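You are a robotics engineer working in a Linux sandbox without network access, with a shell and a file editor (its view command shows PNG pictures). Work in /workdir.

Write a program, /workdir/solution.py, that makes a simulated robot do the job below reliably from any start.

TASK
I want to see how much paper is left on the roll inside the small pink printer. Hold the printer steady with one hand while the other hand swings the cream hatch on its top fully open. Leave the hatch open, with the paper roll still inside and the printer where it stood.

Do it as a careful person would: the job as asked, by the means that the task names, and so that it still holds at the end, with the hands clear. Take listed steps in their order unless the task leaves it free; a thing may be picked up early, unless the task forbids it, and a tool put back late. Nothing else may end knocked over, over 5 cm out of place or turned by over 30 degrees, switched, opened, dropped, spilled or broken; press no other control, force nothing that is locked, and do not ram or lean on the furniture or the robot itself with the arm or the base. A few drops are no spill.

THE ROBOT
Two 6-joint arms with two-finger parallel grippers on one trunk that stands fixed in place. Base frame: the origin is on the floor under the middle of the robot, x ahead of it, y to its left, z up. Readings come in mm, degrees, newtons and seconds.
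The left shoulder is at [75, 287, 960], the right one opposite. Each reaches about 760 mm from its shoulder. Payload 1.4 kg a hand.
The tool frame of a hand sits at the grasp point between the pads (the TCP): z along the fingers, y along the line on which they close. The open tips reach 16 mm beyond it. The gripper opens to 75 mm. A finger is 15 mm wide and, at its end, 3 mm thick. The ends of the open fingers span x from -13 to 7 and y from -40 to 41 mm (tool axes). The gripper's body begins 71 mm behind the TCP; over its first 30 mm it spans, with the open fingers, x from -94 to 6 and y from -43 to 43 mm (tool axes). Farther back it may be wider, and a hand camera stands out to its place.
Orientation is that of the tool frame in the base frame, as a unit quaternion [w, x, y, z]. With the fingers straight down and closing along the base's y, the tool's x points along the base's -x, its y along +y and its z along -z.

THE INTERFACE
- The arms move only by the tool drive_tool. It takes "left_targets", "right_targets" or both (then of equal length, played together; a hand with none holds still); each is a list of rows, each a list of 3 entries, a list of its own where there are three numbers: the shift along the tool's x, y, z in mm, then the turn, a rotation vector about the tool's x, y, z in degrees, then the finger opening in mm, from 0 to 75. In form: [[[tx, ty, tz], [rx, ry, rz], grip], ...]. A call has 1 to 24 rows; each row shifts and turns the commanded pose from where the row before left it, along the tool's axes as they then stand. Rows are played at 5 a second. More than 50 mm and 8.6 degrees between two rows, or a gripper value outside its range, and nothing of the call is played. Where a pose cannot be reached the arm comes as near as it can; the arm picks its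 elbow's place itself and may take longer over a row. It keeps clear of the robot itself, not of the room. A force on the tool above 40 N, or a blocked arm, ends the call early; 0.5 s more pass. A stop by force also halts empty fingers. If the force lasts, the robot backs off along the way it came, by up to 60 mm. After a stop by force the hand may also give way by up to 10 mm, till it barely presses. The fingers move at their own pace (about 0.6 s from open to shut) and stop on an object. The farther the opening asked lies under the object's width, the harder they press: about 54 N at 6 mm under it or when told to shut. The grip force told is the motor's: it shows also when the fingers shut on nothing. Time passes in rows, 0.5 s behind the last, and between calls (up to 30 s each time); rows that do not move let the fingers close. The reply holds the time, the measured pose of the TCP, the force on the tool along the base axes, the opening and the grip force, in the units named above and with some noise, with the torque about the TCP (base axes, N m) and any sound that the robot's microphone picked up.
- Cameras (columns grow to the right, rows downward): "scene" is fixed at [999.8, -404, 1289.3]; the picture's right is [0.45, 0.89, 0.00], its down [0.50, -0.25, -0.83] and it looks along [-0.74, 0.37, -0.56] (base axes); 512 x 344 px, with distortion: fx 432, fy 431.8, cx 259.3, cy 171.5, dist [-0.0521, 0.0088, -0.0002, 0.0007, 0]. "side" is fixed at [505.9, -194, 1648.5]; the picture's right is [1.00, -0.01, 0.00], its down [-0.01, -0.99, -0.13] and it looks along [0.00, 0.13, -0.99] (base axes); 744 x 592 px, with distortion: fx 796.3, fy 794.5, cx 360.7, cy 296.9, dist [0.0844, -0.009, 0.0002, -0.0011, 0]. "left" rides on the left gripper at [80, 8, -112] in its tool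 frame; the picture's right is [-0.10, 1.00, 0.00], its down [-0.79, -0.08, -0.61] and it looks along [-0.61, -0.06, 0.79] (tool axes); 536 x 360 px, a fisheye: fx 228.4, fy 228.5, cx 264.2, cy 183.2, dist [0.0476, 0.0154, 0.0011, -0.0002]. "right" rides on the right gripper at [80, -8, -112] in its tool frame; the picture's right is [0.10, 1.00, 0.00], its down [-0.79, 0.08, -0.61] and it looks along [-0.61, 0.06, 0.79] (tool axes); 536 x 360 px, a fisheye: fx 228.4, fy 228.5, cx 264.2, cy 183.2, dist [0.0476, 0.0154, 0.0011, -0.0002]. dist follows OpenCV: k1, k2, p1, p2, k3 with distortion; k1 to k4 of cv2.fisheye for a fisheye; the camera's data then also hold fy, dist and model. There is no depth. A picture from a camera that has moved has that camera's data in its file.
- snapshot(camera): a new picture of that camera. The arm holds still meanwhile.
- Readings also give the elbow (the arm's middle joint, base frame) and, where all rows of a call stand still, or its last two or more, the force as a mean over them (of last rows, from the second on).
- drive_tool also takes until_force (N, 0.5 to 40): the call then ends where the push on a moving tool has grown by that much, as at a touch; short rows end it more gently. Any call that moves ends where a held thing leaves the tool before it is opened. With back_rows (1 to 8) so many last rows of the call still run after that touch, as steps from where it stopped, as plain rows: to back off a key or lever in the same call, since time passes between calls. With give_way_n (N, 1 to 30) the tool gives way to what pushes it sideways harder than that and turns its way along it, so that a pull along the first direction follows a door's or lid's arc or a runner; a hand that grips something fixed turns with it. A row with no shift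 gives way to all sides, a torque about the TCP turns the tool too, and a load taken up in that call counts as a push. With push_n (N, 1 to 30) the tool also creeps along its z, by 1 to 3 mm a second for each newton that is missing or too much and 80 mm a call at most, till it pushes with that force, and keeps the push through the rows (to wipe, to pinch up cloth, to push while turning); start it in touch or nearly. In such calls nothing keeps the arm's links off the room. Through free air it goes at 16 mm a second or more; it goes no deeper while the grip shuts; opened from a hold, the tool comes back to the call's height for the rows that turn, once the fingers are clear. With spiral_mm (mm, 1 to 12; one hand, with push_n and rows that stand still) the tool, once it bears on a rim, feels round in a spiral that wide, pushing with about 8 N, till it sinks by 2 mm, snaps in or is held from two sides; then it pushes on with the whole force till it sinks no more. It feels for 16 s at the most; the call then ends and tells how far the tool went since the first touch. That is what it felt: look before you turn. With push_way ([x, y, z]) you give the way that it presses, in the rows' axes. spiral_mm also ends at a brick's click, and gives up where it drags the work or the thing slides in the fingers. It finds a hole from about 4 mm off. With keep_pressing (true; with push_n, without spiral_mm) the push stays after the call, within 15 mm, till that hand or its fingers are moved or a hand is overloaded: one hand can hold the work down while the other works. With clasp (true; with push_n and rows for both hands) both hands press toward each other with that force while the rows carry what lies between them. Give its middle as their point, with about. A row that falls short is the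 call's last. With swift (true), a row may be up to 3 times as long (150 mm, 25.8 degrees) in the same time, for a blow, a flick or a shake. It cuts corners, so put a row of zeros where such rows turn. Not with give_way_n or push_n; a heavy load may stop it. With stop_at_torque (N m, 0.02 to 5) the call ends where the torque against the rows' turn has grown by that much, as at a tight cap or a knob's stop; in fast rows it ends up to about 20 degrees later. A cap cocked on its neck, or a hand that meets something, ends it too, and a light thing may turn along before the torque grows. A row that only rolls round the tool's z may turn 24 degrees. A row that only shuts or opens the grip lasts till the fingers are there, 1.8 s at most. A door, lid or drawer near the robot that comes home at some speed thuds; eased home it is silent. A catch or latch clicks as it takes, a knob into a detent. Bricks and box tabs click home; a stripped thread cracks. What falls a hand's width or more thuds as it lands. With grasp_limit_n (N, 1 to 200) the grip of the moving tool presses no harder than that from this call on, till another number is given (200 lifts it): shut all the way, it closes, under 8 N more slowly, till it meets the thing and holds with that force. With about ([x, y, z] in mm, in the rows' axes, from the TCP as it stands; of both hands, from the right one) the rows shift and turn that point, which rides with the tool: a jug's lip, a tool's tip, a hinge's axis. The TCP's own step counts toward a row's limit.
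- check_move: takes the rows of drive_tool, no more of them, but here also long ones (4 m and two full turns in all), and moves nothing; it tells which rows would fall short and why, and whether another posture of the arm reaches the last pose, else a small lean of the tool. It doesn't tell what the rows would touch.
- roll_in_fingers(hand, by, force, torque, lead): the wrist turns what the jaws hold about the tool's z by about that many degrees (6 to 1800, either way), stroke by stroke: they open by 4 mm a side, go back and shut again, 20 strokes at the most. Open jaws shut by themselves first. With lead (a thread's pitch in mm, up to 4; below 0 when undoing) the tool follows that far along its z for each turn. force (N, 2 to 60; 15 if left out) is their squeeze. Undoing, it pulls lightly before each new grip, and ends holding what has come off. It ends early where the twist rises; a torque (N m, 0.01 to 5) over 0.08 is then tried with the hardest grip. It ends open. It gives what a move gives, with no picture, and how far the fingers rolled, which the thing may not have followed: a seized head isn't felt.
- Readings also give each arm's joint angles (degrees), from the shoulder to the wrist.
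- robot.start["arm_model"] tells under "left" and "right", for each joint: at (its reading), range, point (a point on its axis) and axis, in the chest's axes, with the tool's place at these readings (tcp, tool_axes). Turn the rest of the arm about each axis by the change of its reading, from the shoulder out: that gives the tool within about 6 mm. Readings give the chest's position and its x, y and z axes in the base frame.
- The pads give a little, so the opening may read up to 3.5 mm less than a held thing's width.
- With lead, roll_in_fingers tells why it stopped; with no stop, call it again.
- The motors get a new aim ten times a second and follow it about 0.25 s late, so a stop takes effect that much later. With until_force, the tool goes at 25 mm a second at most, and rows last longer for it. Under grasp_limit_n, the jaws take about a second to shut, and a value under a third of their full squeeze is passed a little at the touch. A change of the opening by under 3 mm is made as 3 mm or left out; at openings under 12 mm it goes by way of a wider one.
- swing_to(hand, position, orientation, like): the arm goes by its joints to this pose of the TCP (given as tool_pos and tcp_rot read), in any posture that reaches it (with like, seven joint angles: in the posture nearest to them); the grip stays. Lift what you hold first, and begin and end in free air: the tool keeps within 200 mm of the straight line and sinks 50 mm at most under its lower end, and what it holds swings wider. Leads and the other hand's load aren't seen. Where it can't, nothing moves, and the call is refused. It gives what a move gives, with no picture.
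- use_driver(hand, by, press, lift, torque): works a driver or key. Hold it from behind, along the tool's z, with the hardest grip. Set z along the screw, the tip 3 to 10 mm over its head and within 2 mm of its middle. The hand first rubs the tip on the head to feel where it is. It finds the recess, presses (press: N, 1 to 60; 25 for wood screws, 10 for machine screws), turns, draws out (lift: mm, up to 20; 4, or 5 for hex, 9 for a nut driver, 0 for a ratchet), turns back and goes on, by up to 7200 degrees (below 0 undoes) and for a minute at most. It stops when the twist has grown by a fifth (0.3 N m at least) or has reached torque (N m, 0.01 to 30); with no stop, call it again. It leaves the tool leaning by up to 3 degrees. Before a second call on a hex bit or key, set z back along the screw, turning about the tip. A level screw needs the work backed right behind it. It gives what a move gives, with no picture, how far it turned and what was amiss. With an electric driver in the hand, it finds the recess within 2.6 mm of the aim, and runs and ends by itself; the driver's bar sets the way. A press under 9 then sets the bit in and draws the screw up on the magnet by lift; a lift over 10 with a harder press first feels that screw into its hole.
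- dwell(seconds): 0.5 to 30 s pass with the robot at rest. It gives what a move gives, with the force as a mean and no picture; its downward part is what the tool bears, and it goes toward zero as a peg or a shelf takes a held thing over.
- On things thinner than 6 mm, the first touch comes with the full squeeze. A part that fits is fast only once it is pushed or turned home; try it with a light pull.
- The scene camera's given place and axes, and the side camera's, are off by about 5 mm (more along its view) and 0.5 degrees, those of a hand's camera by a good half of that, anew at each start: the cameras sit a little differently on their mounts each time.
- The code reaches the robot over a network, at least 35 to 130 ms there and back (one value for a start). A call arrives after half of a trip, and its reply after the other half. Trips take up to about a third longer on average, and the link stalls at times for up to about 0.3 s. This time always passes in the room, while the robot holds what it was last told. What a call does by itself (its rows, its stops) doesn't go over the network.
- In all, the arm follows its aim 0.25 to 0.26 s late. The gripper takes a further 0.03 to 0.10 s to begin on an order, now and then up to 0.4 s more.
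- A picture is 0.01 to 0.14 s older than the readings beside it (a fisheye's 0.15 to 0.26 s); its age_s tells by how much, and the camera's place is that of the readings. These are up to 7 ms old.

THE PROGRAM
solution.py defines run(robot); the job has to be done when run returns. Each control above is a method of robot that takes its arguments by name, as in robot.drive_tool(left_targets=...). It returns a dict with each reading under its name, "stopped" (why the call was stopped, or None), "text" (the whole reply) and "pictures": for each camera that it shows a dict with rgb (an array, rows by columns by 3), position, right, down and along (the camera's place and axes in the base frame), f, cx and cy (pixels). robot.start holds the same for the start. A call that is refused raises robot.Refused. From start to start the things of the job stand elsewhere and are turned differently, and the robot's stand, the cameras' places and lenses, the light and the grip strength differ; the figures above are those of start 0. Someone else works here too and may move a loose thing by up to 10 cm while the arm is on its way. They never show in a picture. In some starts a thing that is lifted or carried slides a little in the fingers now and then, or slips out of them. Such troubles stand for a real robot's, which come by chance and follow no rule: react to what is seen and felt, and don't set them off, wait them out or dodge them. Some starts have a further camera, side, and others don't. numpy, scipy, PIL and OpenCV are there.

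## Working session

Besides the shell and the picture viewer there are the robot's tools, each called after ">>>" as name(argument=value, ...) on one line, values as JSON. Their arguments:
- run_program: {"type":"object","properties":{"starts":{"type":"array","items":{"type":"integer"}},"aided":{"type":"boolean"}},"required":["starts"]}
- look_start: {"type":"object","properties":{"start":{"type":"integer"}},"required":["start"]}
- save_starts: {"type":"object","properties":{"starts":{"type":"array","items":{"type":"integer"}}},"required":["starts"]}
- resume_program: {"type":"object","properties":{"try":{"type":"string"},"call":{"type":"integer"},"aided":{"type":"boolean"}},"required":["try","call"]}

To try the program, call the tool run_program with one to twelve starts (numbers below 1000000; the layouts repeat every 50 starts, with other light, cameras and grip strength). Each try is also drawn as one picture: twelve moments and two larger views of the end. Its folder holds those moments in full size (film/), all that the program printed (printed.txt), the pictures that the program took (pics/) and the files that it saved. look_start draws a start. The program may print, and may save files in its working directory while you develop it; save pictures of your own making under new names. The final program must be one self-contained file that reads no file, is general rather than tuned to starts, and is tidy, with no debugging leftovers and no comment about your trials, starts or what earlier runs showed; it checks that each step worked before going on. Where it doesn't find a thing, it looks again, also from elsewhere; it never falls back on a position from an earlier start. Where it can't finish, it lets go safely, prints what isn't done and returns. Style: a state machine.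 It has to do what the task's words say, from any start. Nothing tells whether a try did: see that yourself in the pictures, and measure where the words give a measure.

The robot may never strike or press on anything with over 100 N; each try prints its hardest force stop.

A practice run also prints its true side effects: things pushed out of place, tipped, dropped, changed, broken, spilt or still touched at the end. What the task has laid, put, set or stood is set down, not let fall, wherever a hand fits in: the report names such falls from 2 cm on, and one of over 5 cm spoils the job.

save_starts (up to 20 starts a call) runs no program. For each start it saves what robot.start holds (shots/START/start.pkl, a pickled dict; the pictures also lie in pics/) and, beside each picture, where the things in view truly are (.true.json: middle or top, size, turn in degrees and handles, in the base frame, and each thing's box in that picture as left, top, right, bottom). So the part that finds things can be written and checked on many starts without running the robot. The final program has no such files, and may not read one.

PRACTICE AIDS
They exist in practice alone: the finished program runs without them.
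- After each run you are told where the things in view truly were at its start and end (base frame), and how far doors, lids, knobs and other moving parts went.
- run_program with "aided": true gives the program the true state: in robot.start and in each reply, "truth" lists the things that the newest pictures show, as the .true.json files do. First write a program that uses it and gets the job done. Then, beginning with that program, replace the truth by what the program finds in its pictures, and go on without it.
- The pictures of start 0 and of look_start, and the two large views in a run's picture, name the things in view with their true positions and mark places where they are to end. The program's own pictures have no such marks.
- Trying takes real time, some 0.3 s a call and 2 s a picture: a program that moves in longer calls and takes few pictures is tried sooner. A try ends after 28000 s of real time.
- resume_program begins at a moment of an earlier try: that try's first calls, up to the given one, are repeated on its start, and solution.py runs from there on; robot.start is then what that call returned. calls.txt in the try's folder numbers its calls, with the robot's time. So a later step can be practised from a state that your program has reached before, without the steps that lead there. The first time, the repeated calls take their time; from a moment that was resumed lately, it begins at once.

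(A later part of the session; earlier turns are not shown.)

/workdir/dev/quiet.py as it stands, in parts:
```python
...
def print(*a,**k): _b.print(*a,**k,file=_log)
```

```bash
cd /workdir; sed -n 900,1342p solution.py
```

```text
        if camera in self.hands:
            hand = self.hands[camera]
            view.pose = hand.arm.hand(hand.posture) @ hand.mount
        return view

    def balls(self):
        """Both hands and forearms, in the printer frame."""
        return np.vstack([hand.balls() for hand in self.hands.values()])


class Hand:
    """One arm in motion. Its readings are a little off, so it keeps its own pose of the printer."""

    def __init__(self, rig, side):
        self.rig, self.side, self.arm = rig, side, Arm(rig.reading, side)
        self.command, self.opening = self.q, min(self.width, 75.0)
        self.anchor, self.effort = None, 1.0
        self.aim_known, self.at_work, self.grasping = True, False, False
        self.mount = camera_mount(View(rig.reading["pictures"][side]), self.pose, self.opening)
        self.printer = Frame(np.eye(3), [2000, 0, TABLE_Z])
        inward = -np.sign(self.arm.base[1])
        self.lookouts = [self.arm.joints(Frame(aim(0, tilt), self.arm.base + [x, inward * y, 70]))
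                         for x, y, tilt in ((260, -20, 20), (400, 150, 30), (420, -60, 35))]
        self.rest = self.lookouts[0]

    @property
    def pose(self):
        w, x, y, z = self.rig.reading[self.side + "_tcp_rot"]
        R = Rotation.from_quat([x, y, z, w]).as_matrix()
        return Frame.placing(R, -TIP, np.array(self.rig.reading[self.side + "_tool_pos"]))

    @property
    def local(self):
        return self.printer.inverse() @ self.pose

    @property
    def q(self):
        return self.arm.joints(self.pose)

    @property
    def posture(self):
        """The joints as read; while pressing, those at the first touch, as a load bends the arm."""
        return self.q if self.anchor is None else self.anchor

    @property
    def width(self):
        return self.rig.reading[self.side + "_opening"]

    def balls(self, q=None):
        balls = self.arm.balls(self.posture if q is None else q, self.width)
        balls[..., :3] = self.printer.into(balls[..., :3])
        return balls

    def joints_for(self, local):
        q = self.arm.joints(self.printer @ local)
        if self.arm.margin(q) < 0:
            self.arm.reserve += 15 * (q[2] < LEAST_BEND)
            raise Trouble(f"the {self.side} arm does not reach")
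        return q

    def drive(self, *waypoints, opening=None, step=40.0, wait=0):
        """Moves the command along straight lines in joint space, at most step mm a row."""
        if opening is not None:
            self.opening = opening
        path = [self.command]
        for q in waypoints:
            probe = self.arm.hand(np.linspace(path[-1], q, 21))
            shift = np.linalg.norm(np.diff(probe.out(-TIP), axis=0), axis=1).max()
            twist = np.linalg.norm(rotvec(probe.R[1:] @ probe.R[:-1].swapaxes(1, 2)), axis=1).max()
            path += list(np.linspace(path[-1], q, int(20 * max(shift / step, twist / 7.5)) + 2)[1:])
        path = np.array(path + path[-1:] * wait)
        if self.arm.margin(path[-1]) < -2:
            raise Trouble(f"the {self.side} arm is at the end of its reach")
        poses = self.arm.hand(path)
        tcp = poses.out(-TIP)
        rows = [[((tcp[i + 1] - tcp[i]) @ R).tolist(), rotvec(R.T @ poses.R[i + 1]).tolist(), float(self.opening)]
                for i, R in enumerate(poses.R[:-1])]
        for first in range(0, len(rows), 24):
            self.rig.play(self, self.rig.robot.drive_tool, {self.side + "_targets": rows[first:first + 24]})
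            self.command = path[min(first + 24, len(rows))]

    def move(self, *poses, step=20.0):
        """Moves through poses given in the printer frame, or as near to them as the arm can."""
        self.drive(*(self.arm.toward(self.printer @ pose) for pose in poses), step=step)

    def grasp(self, opening):
        self.grasping = True
        self.drive(opening=opening, wait=3)

    def exert(self, q, force):
        """Pushes from the posture q with a force given in the printer frame."""
        self.drive(q + self.arm.give(q, self.printer.R @ force), step=15.0, wait=1)

    def press(self, share):
        """Presses straight down from where the fingertips stand, with a share of the arm's strength."""
        self.anchor = self.q
        try:
            self.exert(self.anchor, -share * self.effort * self.arm.strength(self.anchor) * Z)
        except Trouble:
            self.effort *= 0.9
            raise

    def relax(self):
        """Takes all load off the hand."""
        if self.at_work:
            self.drive(self.arm.within_limits(self.posture), step=25.0)
            self.anchor = None

    def has_tab(self):
        return abs(self.width - TAB_WIDTH + 1) < 3

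    def let_go(self):
        """Unloads the hand and frees what it grasps."""
        self.relax()
        if self.grasping:
            self.drive(opening=PINCH_OPENING, wait=3)
            self.grasping = False

    def lift_off(self):
        if self.at_work:
            self.move(self.local.shifted(15 * Z), hover(self.local), step=15.0)
            self.at_work = False

    def realign(self):
        """After a move that ended early, makes the robot's aim agree with the command again."""
        if not self.aim_known:
            pose = self.arm.hand(self.command)
            self.aim_known = True
            self.rig.play(self, self.rig.robot.swing_to, {
                "hand": self.side, "position": pose.out(-TIP).tolist(),
                "orientation": np.roll(Rotation.from_matrix(pose.R).as_quat(), 1).tolist(),
                "like": list(self.rig.reading[self.side + "_joint angles"])})

    def sees(self, angle, wide=False):
        """Corrects this hand's pose of the printer with its camera. Tells whether it saw it."""
        printer, quality = refit(self.rig.view(self.side), self.printer, angle, self.rig.balls(), wide)
        if quality < (FAIR_FIT if shift_between(printer, self.printer) < 8 and not wide else GOOD_FIT):
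            return False
        self.printer = printer
        return True

    def look(self, angle):
        """The same, where the hand must not go on without seeing the printer."""
        if not (self.sees(angle) or self.sees(angle, wide=True)):
            raise Trouble(f"the {self.side} camera does not show the printer")

    def settle(self, goal, tolerance):
        """Brings the fingertips to a pose in spite of the joints' friction."""
        q = self.joints_for(goal)
        for attempt in range(8):
            self.drive(self.command + q - self.q, step=15.0)
            if (abs(self.local.p - goal.p) < np.multiply(tolerance, 1 + 0.1 * attempt)).all():
                return

    def descend(self, goal, angle):
        """Comes down from hovering to just above a pose, looking on the way."""
        self.at_work = True
        for share in (1.0, 0.5, 0.25):
            self.move(hover(goal, share))
            self.look(angle)

    def land(self, goal, tolerance, angle):
        """Sets the fingertips down lightly at a pose, and checks that with the camera."""
        self.descend(goal, angle)
        for allowance in (0.8, 1.1, 1.4, 1.7):
            self.settle(goal.shifted(6 * Z), (2.0, 1.5, 3.0))
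            self.look(angle)
            self.settle(goal, tolerance)
            self.look(angle)
            if (abs(self.local.p - goal.p) < np.add(tolerance, allowance)).all():
                return
            self.move(hover(goal, 0.2))
        raise Trouble(f"the {self.side} fingers did not come down at their place")


# ---------------------------------------------------------------------------- the job

class Job:
    """The state machine. Each state is a method that returns the next one:

    withdraw -> survey -> choose -> touch -> poise -> hold -> pinch -> unlatch -> swing -> withdraw
                  |         |                           '---> nudge ---------------------> withdraw
                  |         '-----> swivel ----------------------------------------------> withdraw
                  '-----> restore -> swivel, or report

    A state that fails raises Trouble, which leads to withdraw and so to a fresh survey.
    """

    def __init__(self, robot):
        self.rig = Rig(robot)
        self.hands = self.opener, self.holder = list(self.rig.hands.values())
        self.printer = self.home = self.way = self.foothold = self.grip = self.tray = None
        self.angle, self.felt_stop, self.touched = 0.0, False, False
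        self.rounds, self.swivels, self.leeway, self.failed, self.sights = 0, 0, LEEWAY, [], []

    def run(self):
        state, setbacks = self.withdraw, 0
        while state:
            try:
                state = state()
            except Trouble as trouble:
                print(f"Step {state.__name__} failed: {trouble}.")
                setbacks += state in (self.withdraw, self.survey)
                state = self.withdraw if setbacks < MOST_ROUNDS else self.report

    # ---- states

    def withdraw(self):
        """Lets go and takes both hands out of the way, the opening hand first unless it gets stuck."""
        for hand in self.hands:
            hand.let_go()
        try:
            for hand in self.hands:
                hand.lift_off()
                self.travel(hand, hand.rest)
        except Trouble:
            self.hands.reverse()
            raise
        for hand in self.hands:
            hand.realign()
        return self.survey

    def survey(self):
        """Finds the printer, from other places if need be, and reads how far its hatch is open."""
        for lookouts in zip(*(hand.lookouts for hand in self.hands)):
            for hand, lookout in zip(self.hands, lookouts):
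                self.travel(hand, lookout)
            if self.look_around():
                break
        else:
            raise Trouble("no camera shows the printer")
        for hand in self.hands:
            self.travel(hand, hand.rest)
        votes = sum(hatch_votes(*sight) for sight in self.sights)
        angle = np.average(ANGLES, weights=np.exp((votes - votes.max()) / 3))
        self.angle = 0.0 if angle < 6 else min(angle, HATCH_STOP)
        if not self.touched:
            self.home = self.printer
        return self.restore if self.fully_open() or self.rounds == MOST_ROUNDS else self.choose

    def choose(self):
        """Decides which hand holds, which one opens, and how."""
        self.rounds += 1
        plan = make_plan(self.hands, self.printer, self.angle, self.failed)
        if plan is None or (self.angle == 0 and len(self.failed) == 3):
            self.tray = helpful_turn(self.hands, self.printer, self.home, self.angle)
            if self.tray:
                return self.swivel
        if plan is None:
            print("The arms do not both reach the printer.")
            self.rounds = MOST_ROUNDS
            return self.restore
        self.opener, self.holder, self.way, self.foothold = plan[:4]
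        self.hands = [self.opener, self.holder]
        self.failed.append(self.way.name)
        self.sights, self.felt_stop = [], False
        return self.touch

    def touch(self):
        """Sets the holding fingers on the printer's deck."""
        self.approach(self.holder, self.foothold, 0.0)
        self.touched = True
        self.holder.land(self.foothold, (1.5, 1.5, 1.2), self.angle)
        return self.poise

    def poise(self):
        """Brings the opening hand above its place, while the other one bears no load yet."""
        self.approach(self.opener, self.way.start, PINCH_OPENING if self.way.pinched else 0.0)
        return self.hold

    def hold(self):
        """Pins the printer to the table."""
        self.check_foothold()
        self.holder.press(1.0 if self.angle == 0 else 0.85)
        self.check_foothold()
        return self.pinch if self.way.pinched else self.nudge

    def pinch(self):
        """Takes the hatch's tab by its sides."""
        hand, outward = self.opener, hatch_at(self.angle).R @ -Y * np.sin(np.radians(self.angle))
        hand.land(self.way.start.shifted(2.5 * outward - 0.5 * Z), (2.0, 1.0, 1.2), self.angle)
        hand.grasp(TAB_WIDTH - 10)
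        if not hand.has_tab():
            raise Trouble("the fingers missed the tab")
        self.grip = hand.local.into(hatch_at(self.angle).out(TAB))
        return self.swing if self.angle > 0 else self.unlatch

    def unlatch(self):
        """Pulls the tab up, harder and harder, till the catch gives; the printer must stay down."""
        hand, q, held = self.opener, self.opener.q, self.holder.printer
        way = pull_way(hand.local)
        for pull in np.arange(4, hand.arm.strength(q, hand.printer.R @ way) + 3, 1.5):
            hand.exert(q, pull * way)
            if self.tab_angle() > 5 and self.holder.sees(0.0) and shift_between(held, self.holder.printer) > 7:
                hand.drive(q, step=10.0)
                raise Trouble("the printer lifted")
            if not hand.has_tab():
                raise Trouble("the tab slipped out of the fingers")
            if self.tab_angle() > 18:
                return self.swing
        hand.drive(q, step=15.0)
        raise Trouble("the catch did not give")

    def swing(self):
        """Leads the tab round the hinge, pushing harder where it stalls, till it goes no farther."""
        hand, end, push = self.opener, self.way.end, 4.0
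        hand.relax()
        while push < 10:
            angle, tab = self.tab_angle(), hand.local.out(self.grip)
            if not hand.has_tab() or angle > HATCH_STOP + 15:
                raise Trouble("the tab slipped out of the fingers")
            self.angle = np.clip(angle, 0, HATCH_STOP)
            lead = np.clip(end - 8 - angle, 6, 25)
            ahead = Frame.placing(self.way.pose(angle + lead).R, self.grip, hatch_at(lead).out(tab))
            q = hand.arm.joints(hand.printer @ ahead)
            q = q + hand.arm.give(q, push * hand.printer.R @ hatch_at(angle + lead).R @ Z)
            if hand.arm.margin(q) < 1 or end < min(angle, HATCH_STOP):
                return self.withdraw
            hand.drive(q, step=8.0)
            if self.tab_angle() - angle < 3:
                push += 2.5
        self.felt_stop = self.angle > HATCH_STOP - 4
        return self.withdraw

    def nudge(self):
        """Pushes a hatch that already stands well open on to its stop."""
        hand, start = self.opener, self.way.start
        hand.descend(start, self.angle)
        hand.settle(start, 3.0)
        for angle in np.linspace(self.angle - 8, HATCH_STOP, int((HATCH_STOP - self.angle) / 12) + 2):
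            hand.settle(self.way.pose(angle), 3.0)
        hand.exert(hand.q, 6.0 * hatch_at(HATCH_STOP).R @ Z)
        self.felt_stop = hinge_angle(hand.local.p) > hinge_angle(self.way.pose(HATCH_STOP - 4).p)
        self.angle = HATCH_STOP
        hand.move(start, step=10.0)
        return self.withdraw

    def swivel(self):
        """Turns the printer on the table by the rim of its paper tray."""
        hand, pose, target, _ = self.tray
        self.swivels, self.sights, self.failed = self.swivels + 1, [], []
        self.approach(hand, pose, PINCH_OPENING)
        self.touched = True
        hand.land(pose, (3.0, 2.0, 2.0), self.angle)
        hand.grasp(0.0)
        if not 0.8 < hand.width < 4:
            raise Trouble("the fingers missed the tray's rim")
        hand.settle(self.printer.inverse() @ target @ hand.local, (2.0, 2.0, 3.0))
        self.printer = target
        return self.withdraw

    def restore(self):
        """Has the printer turned back, if it was turned."""
        self.tray = tray_grip(self.hands, self.printer, self.home)
        misplaced = np.linalg.norm(self.printer.out(TRAY_RIM) - self.home.out(TRAY_RIM)) > 6
        return self.swivel if misplaced and self.tray and 0 < self.swivels < MOST_ROUNDS else self.report

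    def report(self):
        """Says whether the job is done, and what is not."""
        if any(hand.at_work for hand in self.hands):
            print("Not done: a hand could not be taken off the printer.")
        elif not self.sights:
            print("Not done: the hatch was not seen open.")
        elif not self.fully_open():
            print(f"Not done: the hatch stands at {self.angle:.0f} of {HATCH_STOP:.0f} degrees.")
        elif shift_between(self.home, self.printer) > 40:
            print("Not done: the hatch is open, but the printer is not where it stood.")
        elif not any(shows_roll(view, printer, self.angle, balls) for view, printer, balls in self.sights):
            print("Not confirmed: the hatch is open, but no camera shows the roll inside.")
        else:
            print("Done: the hatch is fully open, the roll is inside and the printer is where it stood.")

    # ---- helpers

    def fully_open(self):
        return self.angle > HATCH_STOP - (6 if self.felt_stop else 2.5)

    def tab_angle(self):
        return hinge_angle(self.opener.local.out(self.grip)) - hinge_angle(TAB)

    def check_foothold(self):
        hand = self.holder
        hand.look(self.angle)
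        if np.linalg.norm(hand.printer.into(hand.arm.hand(hand.posture).p) - self.foothold.p) > 8:
            raise Trouble("the holding fingers slid")

    def look_around(self):
        """Seeks the printer with every camera, the fixed ones first. Tells whether any shows it."""
        self.sights = []
        for camera in [*self.rig.fixed_cameras, *self.rig.hands]:
            view = self.rig.view(camera)
            printer = find_printer(view, self.printer, self.angle, self.rig.balls(), not (self.sights and view.fisheye))
            if printer is None:
                continue
            if not self.sights:
                found = standing(printer, view.pose.p)
                if self.printer and shift_between(self.printer, found) > 20:
                    self.failed, self.leeway = [], LEEWAY
                self.printer = self.opener.printer = self.holder.printer = found
            self.sights.append((view, printer, self.rig.balls()))
        return bool(self.sights)

    def clearances(self, hand, path):
        """How far an arm keeps from printer and table, and how far from the other arm, along a path."""
        other, balls = next(h for h in self.hands if h is not hand), hand.balls(path)
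        near = np.minimum(distance_to(BODY + CONTROLS, balls[..., :3]), balls[..., 2] - 25)
        if self.touched or self.angle > 0:
            near = np.minimum(near, distance_to_sweep(balls[..., :3]))
        return np.array([(near - balls[..., 3]).min(1),
                         gap(hand.arm.balls(path, PINCH_OPENING), other.arm.balls(other.posture, other.width))])

    def travel(self, hand, q, least_clearance=-np.inf):
        """Takes an arm through free air, in an arc as high as it takes to keep well clear of everything."""
        if np.allclose(hand.command, q):
            return
        routes = []
        for heights in product((0, 60, 130), repeat=3):
            via = [hand.arm.raised(j, height) for j, height in zip(np.linspace(hand.command, q, 3), heights) if height]
            path = np.vstack([np.linspace(a, b, 20) for a, b in zip([hand.command, *via], [*via, q])])
            clear, tips = self.clearances(hand, path), hand.arm.hand(path).p
            wanted = np.minimum((clear[:, [0, -1], None] + 0.5 * cdist(tips[[0, -1]], tips)).min(1), [[40], [90]])
            cost = shortfall((clear, wanted)).max(1).sum() + 3 * shortfall((clear.min(), 15)) + sum(heights) / 30
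            routes.append((cost, clear.min(), via))
        _, clearance, via = min(routes, key=lambda route: route[0])
        if clearance < least_clearance:
            raise Trouble(f"there is no free way for the {hand.side} arm")
        hand.drive(*via, q, step=40.0 if clearance > 30 else 15.0)

    def approach(self, hand, goal, opening):
        """Lets a hand hover above a pose, and looks whether the printer is still there."""
        hand.opening = opening
        self.travel(hand, hand.arm.raised(hand.arm.toward(hand.printer @ hover(goal)), FIRST_LOOK), least_clearance=10)
        if not hand.sees(self.angle, wide=True):
            hand.move(hover(goal), step=10.0)
            hand.look(self.angle)
        if shift_between(self.printer, hand.printer) > self.leeway:
            self.leeway += 15
            self.failed = self.failed[:-1]
            raise Trouble("the printer is not where it was seen")


def run(robot):
    Job(robot).run()
```

```bash
cd /workdir; python - <<'E'
import ast,re,collections
s=open('solution.py').read()
t=ast.parse(s)
words=collections.Counter(re.findall(r'[A-Za-z_][A-Za-z_0-9]*',s))
names=set()
for n in ast.walk(t):
    if isinstance(n,(ast.FunctionDef,ast.ClassDef)): names.add(n.name)
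    if isinstance(n,ast.Name) and isinstance(n.ctx,ast.Store): names.add(n.id)
    if isinstance(n,ast.Attribute) and isinstance(n.ctx,ast.Store): names.add(n.attr)
    if isinstance(n,ast.alias): names.add(n.asname or n.name)
    if isinstance(n,ast.arg): names.add(n.arg)
print([n for n in names if words[n]<2])
E
grep -n -E "open\(|pickle|imwrite|\.save" solution.py; cp solution.py good_031.py; cp -r src src_bak4
```

```text
['__matmul__', '__getitem__']
1138:        return self.restore if self.fully_open() or self.rounds == MOST_ROUNDS else self.choose
1263:        elif not self.fully_open():
1274:    def fully_open(self):
```

>>> run_program(starts=[47,48,49,330,331,332,333,334,335,337,340,341], aided=false)

```text
start 47: the program ran to its end; ended at 87 s after 80 calls; force stops 0; side effects: none; picture: runs/031_start47/film.png
truly, at the start (base frame, mm): thermal printer middle [464.0, 93.0, 778.0], turned -87.0 degrees; thermal printer lid middle [521.0, 97.0, 805.0], turned to -0.0 degrees (shut 0.0, open 105.0); thermal printer design dial middle [449.0, 121.0, 807.0], turned to 0.0 degrees (shut -45.0, open 45.0); print key middle [449.0, 92.0, 802.0], slid to -0.0 (shut 0.0, open 2.0); thermal printer power switch middle [448.0, 73.0, 805.0], slid to 0.0 (shut 0.0, open 10.0)
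truly, at the end (base frame, mm): thermal printer middle [464.0, 93.0, 778.0], turned -87.0 degrees; thermal printer lid middle [559.0, 99.0, 831.0], turned to 105.0 degrees (shut 0.0, open 105.0); thermal printer design dial middle [450.0, 120.0, 807.0], turned to -0.0 degrees (shut -45.0, open 45.0); print key middle [449.0, 92.0, 802.0], slid to -0.0 (shut 0.0, open 2.0); thermal printer power switch middle [448.0, 73.0, 805.0], slid to 0.0 (shut 0.0, open 10.0); paper roll middle [518.0, 96.0, 779.0], turned -87.0 degrees
truly, parts that move: thermal printer lid turns from 0 (shut) to 105 (open) degrees: -0 at the start, -0 to 105 on the way, 105 at the end; thermal printer design dial turns from -45 (shut) to 45 (open) degrees: 0 at the start, 0 to 0 on the way, -0 at the end; print key slides from 0 (shut) to 2 (open) mm: -0 at the start, -0 to -0 on the way, -0 at the end; thermal printer power switch slides from 0 (shut) to 10 (open) mm: 0 at the start, 0 to 0 on the way, 0 at the end; october page turns from 0 (shut) to 178 (open) degrees: -0 at the start, -0 to -0 on the way, -0 at the end
Done: the hatch is fully open, the roll is inside and the printer is where it stood.

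start 48: the program ran to its end; ended at 85 s after 69 calls; force stops 0; side effects: none; picture: runs/031_start48/film.png
truly, at the start (base frame, mm): thermal printer middle [526.0, 70.0, 778.0], turned -99.0 degrees; thermal printer lid middle [583.0, 61.0, 805.0], turned to -0.0 degrees (shut 0.0, open 105.0); thermal printer design dial middle [518.0, 100.0, 807.0], turned to -0.0 degrees (shut -45.0, open 45.0); thermal printer power switch middle [507.0, 54.0, 805.0], slid to 0.0 (shut 0.0, open 10.0); print key middle [512.0, 73.0, 802.0], slid to -0.0 (shut 0.0, open 2.0); purple pen cap middle [701.0, -62.0, 755.0], turned 32.0 degrees; striped planet sticker middle [671.0, 279.0, 766.0], turned -90.0 degrees; pencil middle [710.0, -150.0, 754.0], turned -12.0 degrees
truly, at the end (base frame, mm): thermal printer middle [526.0, 70.0, 778.0], turned -99.0 degrees; thermal printer lid middle [620.0, 55.0, 831.0], turned to 105.0 degrees (shut 0.0, open 105.0); thermal printer design dial middle [518.0, 100.0, 807.0], turned to -0.0 degrees (shut -45.0, open 45.0); print key middle [512.0, 73.0, 802.0], slid to -0.0 (shut 0.0, open 2.0); thermal printer power switch middle [507.0, 54.0, 805.0], slid to 0.0 (shut 0.0, open 10.0)
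truly, parts that move: thermal printer lid turns from 0 (shut) to 105 (open) degrees: -0 at the start, -0 to 105 on the way, 105 at the end; thermal printer design dial turns from -45 (shut) to 45 (open) degrees: -0 at the start, -0 to -0 on the way, -0 at the end; thermal printer power switch slides from 0 (shut) to 10 (open) mm: 0 at the start, 0 to 0 on the way, 0 at the end; print key slides from 0 (shut) to 2 (open) mm: -0 at the start, -0 to -0 on the way, -0 at the end; october page turns from 0 (shut) to 178 (open) degrees: -0 at the start, -0 to -0 on the way, -0 at the end; blank page turns from 0 (shut) to 178 (open) degrees: -0 at the start, -0 to -0 on the way, -0 at the end
Done: the hatch is fully open, the roll is inside and the printer is where it stood.

start 49: the program ran to its end; ended at 79 s after 69 calls; force stops 0; side effects: none; picture: runs/031_start49/film.png
truly, at the start (base frame, mm): thermal printer middle [582.0, 71.0, 778.0], turned 111.0 degrees; thermal printer lid middle [529.0, 51.0, 805.0], turned to -0.0 degrees (shut 0.0, open 105.0); thermal printer power switch middle [591.0, 95.0, 805.0], slid to 0.0 (shut 0.0, open 10.0); print key middle [596.0, 76.0, 802.0], slid to -0.0 (shut 0.0, open 2.0); thermal printer design dial middle [604.0, 49.0, 807.0], turned to -0.0 degrees (shut -45.0, open 45.0)
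truly, at the end (base frame, mm): thermal printer middle [582.0, 71.0, 778.0], turned 111.0 degrees; thermal printer lid middle [493.0, 37.0, 831.0], turned to 105.0 degrees (shut 0.0, open 105.0); thermal printer power switch middle [591.0, 95.0, 805.0], slid to 0.0 (shut 0.0, open 10.0); paper roll middle [532.0, 52.0, 779.0], turned 111.0 degrees; print key middle [596.0, 76.0, 802.0], slid to -0.0 (shut 0.0, open 2.0)
truly, parts that move: thermal printer lid turns from 0 (shut) to 105 (open) degrees: -0 at the start, -0 to 105 on the way, 105 at the end; thermal printer power switch slides from 0 (shut) to 10 (open) mm: 0 at the start, 0 to 0 on the way, 0 at the end; print key slides from 0 (shut) to 2 (open) mm: -0 at the start, -0 to -0 on the way, -0 at the end; thermal printer design dial turns from -45 (shut) to 45 (open) degrees: -0 at the start, -0 to -0 on the way, -0 at the end; october page turns from 0 (shut) to 178 (open) degrees: -0 at the start, -0 to -0 on the way, -0 at the end; tracker page turns from 0 (shut) to 124 (open) degrees: -0.3 at the start, -0.3 to -0.3 on the way, -0.3 at the end; tracker page fold turns from 0 (shut) to 60 (open) degrees: 0 at the start, 0 to 0 on the way, 0 at the end; tracker page fold turns from 0 (shut) to 60 (open) degrees: -0.6 at the start, -0.6 to -0.6 on the way, -0.6 at the end
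Done: the hatch is fully open, the roll is inside and the printer is where it stood.

start 330: the program ran to its end; ended at 82 s after 75 calls; force stops 0; side effects: none; picture: runs/031_start330/film.png
truly, at the start (base frame, mm): thermal printer middle [619.0, -140.0, 778.0], turned 158.0 degrees; thermal printer lid middle [597.0, -193.0, 805.0], turned to -0.0 degrees (shut 0.0, open 105.0); thermal printer power switch middle [608.0, -117.0, 805.0], slid to 0.0 (shut 0.0, open 10.0); print key middle [624.0, -126.0, 802.0], slid to -0.0 (shut 0.0, open 2.0); thermal printer design dial middle [650.0, -139.0, 807.0], turned to -0.0 degrees (shut -45.0, open 45.0)
truly, at the end (base frame, mm): thermal printer middle [619.0, -140.0, 778.0], turned 158.0 degrees; thermal printer lid middle [583.0, -228.0, 831.0], turned to 105.0 degrees (shut 0.0, open 105.0); paper roll middle [598.0, -190.0, 779.0], turned 158.0 degrees; thermal printer power switch middle [608.0, -117.0, 805.0], slid to 0.0 (shut 0.0, open 10.0); print key middle [625.0, -126.0, 802.0], slid to -0.0 (shut 0.0, open 2.0); thermal printer design dial middle [650.0, -139.0, 807.0], turned to -0.0 degrees (shut -45.0, open 45.0)
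truly, parts that move: thermal printer lid turns from 0 (shut) to 105 (open) degrees: -0 at the start, -0 to 105 on the way, 105 at the end; thermal printer power switch slides from 0 (shut) to 10 (open) mm: 0 at the start, 0 to 0 on the way, 0 at the end; print key slides from 0 (shut) to 2 (open) mm: -0 at the start, -0 to -0 on the way, -0 at the end; thermal printer design dial turns from -45 (shut) to 45 (open) degrees: -0 at the start, -0 to -0 on the way, -0 at the end; october page turns from 0 (shut) to 178 (open) degrees: -0 at the start, -0 to -0 on the way, -0 at the end; blank page turns from 0 (shut) to 178 (open) degrees: -0 at the start, -0 to -0 on the way, -0 at the end
Done: the hatch is fully open, the roll is inside and the printer is where it stood.

start 331: the program ran to its end; ended at 87 s after 74 calls; force stops 0; side effects: none; picture: runs/031_start331/film.png
truly, at the start (base frame, mm): thermal printer middle [465.0, 5.0, 778.0], turned -167.0 degrees; thermal printer lid middle [477.0, -50.0, 805.0], turned to -0.0 degrees (shut 0.0, open 105.0); thermal printer power switch middle [442.0, 18.0, 805.0], slid to 0.0 (shut 0.0, open 10.0); print key middle [461.0, 20.0, 802.0], slid to -0.0 (shut 0.0, open 2.0); thermal printer design dial middle [489.0, 24.0, 807.0], turned to -0.0 degrees (shut -45.0, open 45.0)
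truly, at the end (base frame, mm): thermal printer middle [465.0, 5.0, 778.0], turned -167.0 degrees; thermal printer lid middle [486.0, -88.0, 831.0], turned to 105.0 degrees (shut 0.0, open 105.0); thermal printer power switch middle [442.0, 18.0, 805.0], slid to 0.0 (shut 0.0, open 10.0); print key middle [461.0, 20.0, 802.0], slid to -0.0 (shut 0.0, open 2.0); paper roll middle [477.0, -47.0, 779.0], turned -167.0 degrees; thermal printer design dial middle [489.0, 24.0, 807.0], turned to 0.0 degrees (shut -45.0, open 45.0)
truly, parts that move: thermal printer lid turns from 0 (shut) to 105 (open) degrees: -0 at the start, -0 to 105 on the way, 105 at the end; thermal printer power switch slides from 0 (shut) to 10 (open) mm: 0 at the start, 0 to 0 on the way, 0 at the end; print key slides from 0 (shut) to 2 (open) mm: -0 at the start, -0 to -0 on the way, -0 at the end; thermal printer design dial turns from -45 (shut) to 45 (open) degrees: -0 at the start, -0 to -0 on the way, 0 at the end; october page turns from 0 (shut) to 178 (open) degrees: -0 at the start, -0 to -0 on the way, -0 at the end; blank page turns from 0 (shut) to 178 (open) degrees: -0 at the start, -0 to -0 on the way, -0 at the end
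Done: the hatch is fully open, the roll is inside and the printer is where it stood.

start 332: the program ran to its end; ended at 135 s after 125 calls; force stops 0; side effects: none; picture: runs/031_start332/film.png
truly, at the start (base frame, mm): thermal printer middle [434.0, 1.0, 778.0], turned -148.0 degrees; thermal printer lid middle [464.0, -48.0, 805.0], turned to -0.0 degrees (shut 0.0, open 105.0); thermal printer power switch middle [409.0, 5.0, 805.0], slid to 0.0 (shut 0.0, open 10.0); print key middle [426.0, 13.0, 802.0], slid to -0.0 (shut 0.0, open 2.0); thermal printer design dial middle [451.0, 27.0, 807.0], turned to -0.0 degrees (shut -45.0, open 45.0); pencil middle [710.0, -100.0, 754.0], turned -12.0 degrees
truly, at the end (base frame, mm): thermal printer middle [434.0, 1.0, 778.0], turned -148.0 degrees; thermal printer lid middle [485.0, -80.0, 831.0], turned to 105.0 degrees (shut 0.0, open 105.0); thermal printer design dial middle [451.0, 27.0, 807.0], turned to 0.0 degrees (shut -45.0, open 45.0); print key middle [426.0, 14.0, 802.0], slid to -0.0 (shut 0.0, open 2.0); thermal printer power switch middle [409.0, 5.0, 805.0], slid to 0.0 (shut 0.0, open 10.0); paper roll middle [463.0, -45.0, 779.0], turned -148.0 degrees
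truly, parts that move: thermal printer lid turns from 0 (shut) to 105 (open) degrees: -0 at the start, -0 to 105 on the way, 105 at the end; thermal printer power switch slides from 0 (shut) to 10 (open) mm: 0 at the start, 0 to 0 on the way, 0 at the end; print key slides from 0 (shut) to 2 (open) mm: -0 at the start, -0 to -0 on the way, -0 at the end; thermal printer design dial turns from -45 (shut) to 45 (open) degrees: -0 at the start, -0 to -0 on the way, 0 at the end; october page turns from 0 (shut) to 178 (open) degrees: -0 at the start, -0 to -0 on the way, -0 at the end; blank page turns from 0 (shut) to 178 (open) degrees: -0 at the start, -0 to -0 on the way, -0 at the end
Step unlatch failed: a move of the left arm ended early: stopped in row 2 (left hand): the held thing left the tool; the commanded pose is now the measured one.
Done: the hatch is fully open, the roll is inside and the printer is where it stood.

start 333: the program ran to its end; ended at 77 s after 73 calls; force stops 0; side effects: none; picture: runs/031_start333/film.png
truly, at the start (base frame, mm): thermal printer middle [592.0, -92.0, 778.0], turned 39.0 degrees; thermal printer lid middle [556.0, -48.0, 805.0], turned to -0.0 degrees (shut 0.0, open 105.0); thermal printer design dial middle [578.0, -120.0, 807.0], turned to -0.0 degrees (shut -45.0, open 45.0); print key middle [601.0, -104.0, 802.0], slid to -0.0 (shut 0.0, open 2.0); thermal printer power switch middle [617.0, -93.0, 805.0], slid to 0.0 (shut 0.0, open 10.0)
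truly, at the end (base frame, mm): thermal printer middle [592.0, -92.0, 778.0], turned 39.0 degrees; thermal printer lid middle [532.0, -18.0, 831.0], turned to 105.0 degrees (shut 0.0, open 105.0); thermal printer design dial middle [578.0, -119.0, 807.0], turned to 0.0 degrees (shut -45.0, open 45.0); print key middle [601.0, -103.0, 802.0], slid to -0.0 (shut 0.0, open 2.0); thermal printer power switch middle [617.0, -93.0, 805.0], slid to 0.0 (shut 0.0, open 10.0)
truly, parts that move: thermal printer lid turns from 0 (shut) to 105 (open) degrees: -0 at the start, -0 to 105 on the way, 105 at the end; thermal printer design dial turns from -45 (shut) to 45 (open) degrees: -0 at the start, -0 to -0 on the way, 0 at the end; print key slides from 0 (shut) to 2 (open) mm: -0 at the start, -0 to -0 on the way, -0 at the end; thermal printer power switch slides from 0 (shut) to 10 (open) mm: 0 at the start, 0 to 0 on the way, 0 at the end
Done: the hatch is fully open, the roll is inside and the printer is where it stood.

start 334: the program ran to its end; ended at 81 s after 76 calls; force stops 0; side effects: none; picture: runs/031_start334/film.png
truly, at the start (base frame, mm): thermal printer middle [504.0, 20.0, 778.0], turned 28.0 degrees; thermal printer lid middle [477.0, 70.0, 805.0], turned to -0.0 degrees (shut 0.0, open 105.0); thermal printer design dial middle [486.0, -4.0, 807.0], turned to -0.0 degrees (shut -45.0, open 45.0); print key middle [511.0, 7.0, 802.0], slid to -0.0 (shut 0.0, open 2.0); thermal printer power switch middle [529.0, 14.0, 805.0], slid to 0.0 (shut 0.0, open 10.0)
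truly, at the end (base frame, mm): thermal printer middle [504.0, 20.0, 778.0], turned 28.0 degrees; thermal printer lid middle [459.0, 104.0, 831.0], turned to 105.0 degrees (shut 0.0, open 105.0); paper roll middle [479.0, 68.0, 779.0], turned 28.0 degrees; thermal printer design dial middle [485.0, -5.0, 807.0], turned to 0.0 degrees (shut -45.0, open 45.0); print key middle [511.0, 7.0, 802.0], slid to -0.0 (shut 0.0, open 2.0); thermal printer power switch middle [529.0, 14.0, 805.0], slid to 0.0 (shut 0.0, open 10.0)
truly, parts that move: thermal printer lid turns from 0 (shut) to 105 (open) degrees: -0 at the start, -0 to 105 on the way, 105 at the end; thermal printer design dial turns from -45 (shut) to 45 (open) degrees: -0 at the start, -0 to -0 on the way, 0 at the end; print key slides from 0 (shut) to 2 (open) mm: -0 at the start, -0 to -0 on the way, -0 at the end; thermal printer power switch slides from 0 (shut) to 10 (open) mm: 0 at the start, 0 to 0 on the way, 0 at the end; october page turns from 0 (shut) to 178 (open) degrees: -0 at the start, -0 to -0 on the way, -0 at the end; blank page turns from 0 (shut) to 178 (open) degrees: -0 at the start, -0 to -0 on the way, -0 at the end
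Done: the hatch is fully open, the roll is inside and the printer is where it stood.

start 335: the program ran to its end; ended at 150 s after 122 calls; force stops 0; side effects: none; picture: runs/031_start335/film.png
truly, at the start (base frame, mm): thermal printer middle [592.0, -196.0, 778.0], turned 2.0 degrees; thermal printer lid middle [590.0, -139.0, 805.0], turned to -0.0 degrees (shut 0.0, open 105.0); thermal printer design dial middle [565.0, -210.0, 807.0], turned to -0.0 degrees (shut -45.0, open 45.0); print key middle [593.0, -211.0, 802.0], slid to -0.0 (shut 0.0, open 2.0); thermal printer power switch middle [612.0, -212.0, 805.0], slid to 0.0 (shut 0.0, open 10.0)
truly, at the end (base frame, mm): thermal printer middle [589.0, -193.0, 778.0], turned 4.0 degrees; thermal printer lid middle [583.0, -98.0, 831.0], turned to 105.0 degrees (shut 0.0, open 105.0); thermal printer design dial middle [562.0, -208.0, 807.0], turned to 0.0 degrees (shut -45.0, open 45.0); print key middle [590.0, -208.0, 802.0], slid to -0.0 (shut 0.0, open 2.0); thermal printer power switch middle [609.0, -209.0, 805.0], slid to 0.0 (shut 0.0, open 10.0); paper roll middle [588.0, -132.0, 779.0], turned 3.0 degrees
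truly, parts that move: thermal printer lid turns from 0 (shut) to 105 (open) degrees: -0 at the start, -0 to 105 on the way, 105 at the end; thermal printer design dial turns from -45 (shut) to 45 (open) degrees: -0 at the start, -0 to -0 on the way, 0 at the end; print key slides from 0 (shut) to 2 (open) mm: -0 at the start, -0 to -0 on the way, -0 at the end; thermal printer power switch slides from 0 (shut) to 10 (open) mm: 0 at the start, 0 to 0 on the way, 0 at the end; october page turns from 0 (shut) to 178 (open) degrees: -0 at the start, -0 to -0 on the way, -0 at the end
Step touch failed: the printer is not where it was seen.
Done: the hatch is fully open, the roll is inside and the printer is where it stood.

start 337: the program ran to its end; ended at 89 s after 81 calls; force stops 0; side effects: none; picture: runs/031_start337/film.png
truly, at the start (base frame, mm): thermal printer middle [538.0, 88.0, 778.0], turned 84.0 degrees; thermal printer lid middle [481.0, 94.0, 805.0], turned to -0.0 degrees (shut 0.0, open 105.0); thermal printer power switch middle [557.0, 105.0, 805.0], slid to 0.0 (shut 0.0, open 10.0); print key middle [553.0, 87.0, 802.0], slid to -0.0 (shut 0.0, open 2.0); thermal printer design dial middle [548.0, 59.0, 807.0], turned to -0.0 degrees (shut -45.0, open 45.0); striped planet sticker middle [671.0, 379.0, 766.0], turned -90.0 degrees; coral sunburst sticker middle [669.0, 405.0, 766.0], turned -90.0 degrees; slim teal star sticker middle [690.0, 393.0, 766.0], turned -90.0 degrees
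truly, at the end (base frame, mm): thermal printer middle [538.0, 88.0, 778.0], turned 84.0 degrees; thermal printer lid middle [443.0, 98.0, 831.0], turned to 105.0 degrees (shut 0.0, open 105.0); paper roll middle [484.0, 93.0, 779.0], turned 84.0 degrees; thermal printer power switch middle [557.0, 105.0, 805.0], slid to 0.0 (shut 0.0, open 10.0); print key middle [553.0, 87.0, 802.0], slid to -0.0 (shut 0.0, open 2.0); thermal printer design dial middle [548.0, 59.0, 807.0], turned to 0.0 degrees (shut -45.0, open 45.0)
truly, parts that move: thermal printer lid turns from 0 (shut) to 105 (open) degrees: -0 at the start, -0 to 105 on the way, 105 at the end; thermal printer power switch slides from 0 (shut) to 10 (open) mm: 0 at the start, 0 to 0 on the way, 0 at the end; print key slides from 0 (shut) to 2 (open) mm: -0 at the start, -0 to -0 on the way, -0 at the end; thermal printer design dial turns from -45 (shut) to 45 (open) degrees: -0 at the start, -0 to -0 on the way, 0 at the end; october page turns from 0 (shut) to 178 (open) degrees: -0 at the start, -0 to -0 on the way, -0 at the end; blank page turns from 0 (shut) to 178 (open) degrees: -0 at the start, -0 to -0 on the way, -0 at the end
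Done: the hatch is fully open, the roll is inside and the printer is where it stood.

start 340: the program ran to its end; ended at 126 s after 109 calls; force stops 0; side effects: none; picture: runs/031_start340/film.png
truly, at the start (base frame, mm): thermal printer middle [570.0, -13.0, 778.0], turned -68.0 degrees; thermal printer lid middle [623.0, 9.0, 805.0], turned to -0.0 degrees (shut 0.0, open 105.0); thermal printer power switch middle [562.0, -37.0, 805.0], slid to 0.0 (shut 0.0, open 10.0); thermal printer design dial middle [547.0, 8.0, 807.0], turned to -0.0 degrees (shut -45.0, open 45.0); print key middle [556.0, -18.0, 802.0], slid to -0.0 (shut 0.0, open 2.0)
truly, at the end (base frame, mm): thermal printer middle [568.0, -18.0, 778.0], turned -73.0 degrees; thermal printer lid middle [659.0, 11.0, 831.0], turned to 105.0 degrees (shut 0.0, open 105.0); thermal printer power switch middle [557.0, -41.0, 805.0], slid to 0.0 (shut 0.0, open 10.0)
truly, parts that move: thermal printer lid turns from 0 (shut) to 105 (open) degrees: -0 at the start, -0 to 105 on the way, 105 at the end; thermal printer power switch slides from 0 (shut) to 10 (open) mm: 0 at the start, 0 to 0 on the way, 0 at the end; thermal printer design dial turns from -45 (shut) to 45 (open) degrees: -0 at the start, -0 to -0 on the way, 0 at the end; print key slides from 0 (shut) to 2 (open) mm: -0 at the start, -0 to -0 on the way, -0 at the end; october page turns from 0 (shut) to 178 (open) degrees: -0 at the start, -0 to -0 on the way, -0 at the end; blank page turns from 0 (shut) to 178 (open) degrees: -0 at the start, -0 to -0 on the way, -0 at the end
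Step unlatch failed: a move of the right arm ended early: stopped in row 2 (right hand): the held thing left the tool; the commanded pose is now the measured one.
Done: the hatch is fully open, the roll is inside and the printer is where it stood.

start 341: the program ran to its end; ended at 90 s after 82 calls; force stops 0; side effects: none; picture: runs/031_start341/film.png
truly, at the start (base frame, mm): thermal printer middle [494.0, 101.0, 778.0], turned -60.0 degrees; thermal printer lid middle [543.0, 129.0, 805.0], turned to -0.0 degrees (shut 0.0, open 105.0); thermal printer design dial middle [469.0, 119.0, 807.0], turned to -0.0 degrees (shut -45.0, open 45.0); print key middle [481.0, 93.0, 802.0], slid to -0.0 (shut 0.0, open 2.0); thermal printer power switch middle [488.0, 76.0, 805.0], slid to 0.0 (shut 0.0, open 10.0); striped planet sticker middle [721.0, 329.0, 766.0], turned -90.0 degrees; coral sunburst sticker middle [719.0, 355.0, 766.0], turned -90.0 degrees; slim teal star sticker middle [740.0, 342.0, 766.0], turned -90.0 degrees
truly, at the end (base frame, mm): thermal printer middle [494.0, 101.0, 778.0], turned -60.0 degrees; thermal printer lid middle [576.0, 148.0, 831.0], turned to 105.0 degrees (shut 0.0, open 105.0); thermal printer design dial middle [468.0, 119.0, 807.0], turned to -0.0 degrees (shut -45.0, open 45.0); print key middle [481.0, 93.0, 802.0], slid to -0.0 (shut 0.0, open 2.0); thermal printer power switch middle [488.0, 76.0, 805.0], slid to 0.0 (shut 0.0, open 10.0); paper roll middle [540.0, 128.0, 779.0], turned -60.0 degrees
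truly, parts that move: thermal printer lid turns from 0 (shut) to 105 (open) degrees: -0 at the start, -0 to 105 on the way, 105 at the end; thermal printer design dial turns from -45 (shut) to 45 (open) degrees: -0 at the start, -0 to -0 on the way, -0 at the end; print key slides from 0 (shut) to 2 (open) mm: -0 at the start, -0 to -0 on the way, -0 at the end; thermal printer power switch slides from 0 (shut) to 10 (open) mm: 0 at the start, 0 to 0 on the way, 0 at the end; october page turns from 0 (shut) to 178 (open) degrees: -0 at the start, -0 to -0 on the way, -0 at the end; blank page turns from 0 (shut) to 178 (open) degrees: -0 at the start, -0 to -0 on the way, -0 at the end; tracker page turns from 0 (shut) to 124 (open) degrees: -0.3 at the start, -0.3 to -0.3 on the way, -0.3 at the end
Done: the hatch is fully open, the roll is inside and the printer is where it stood.
```

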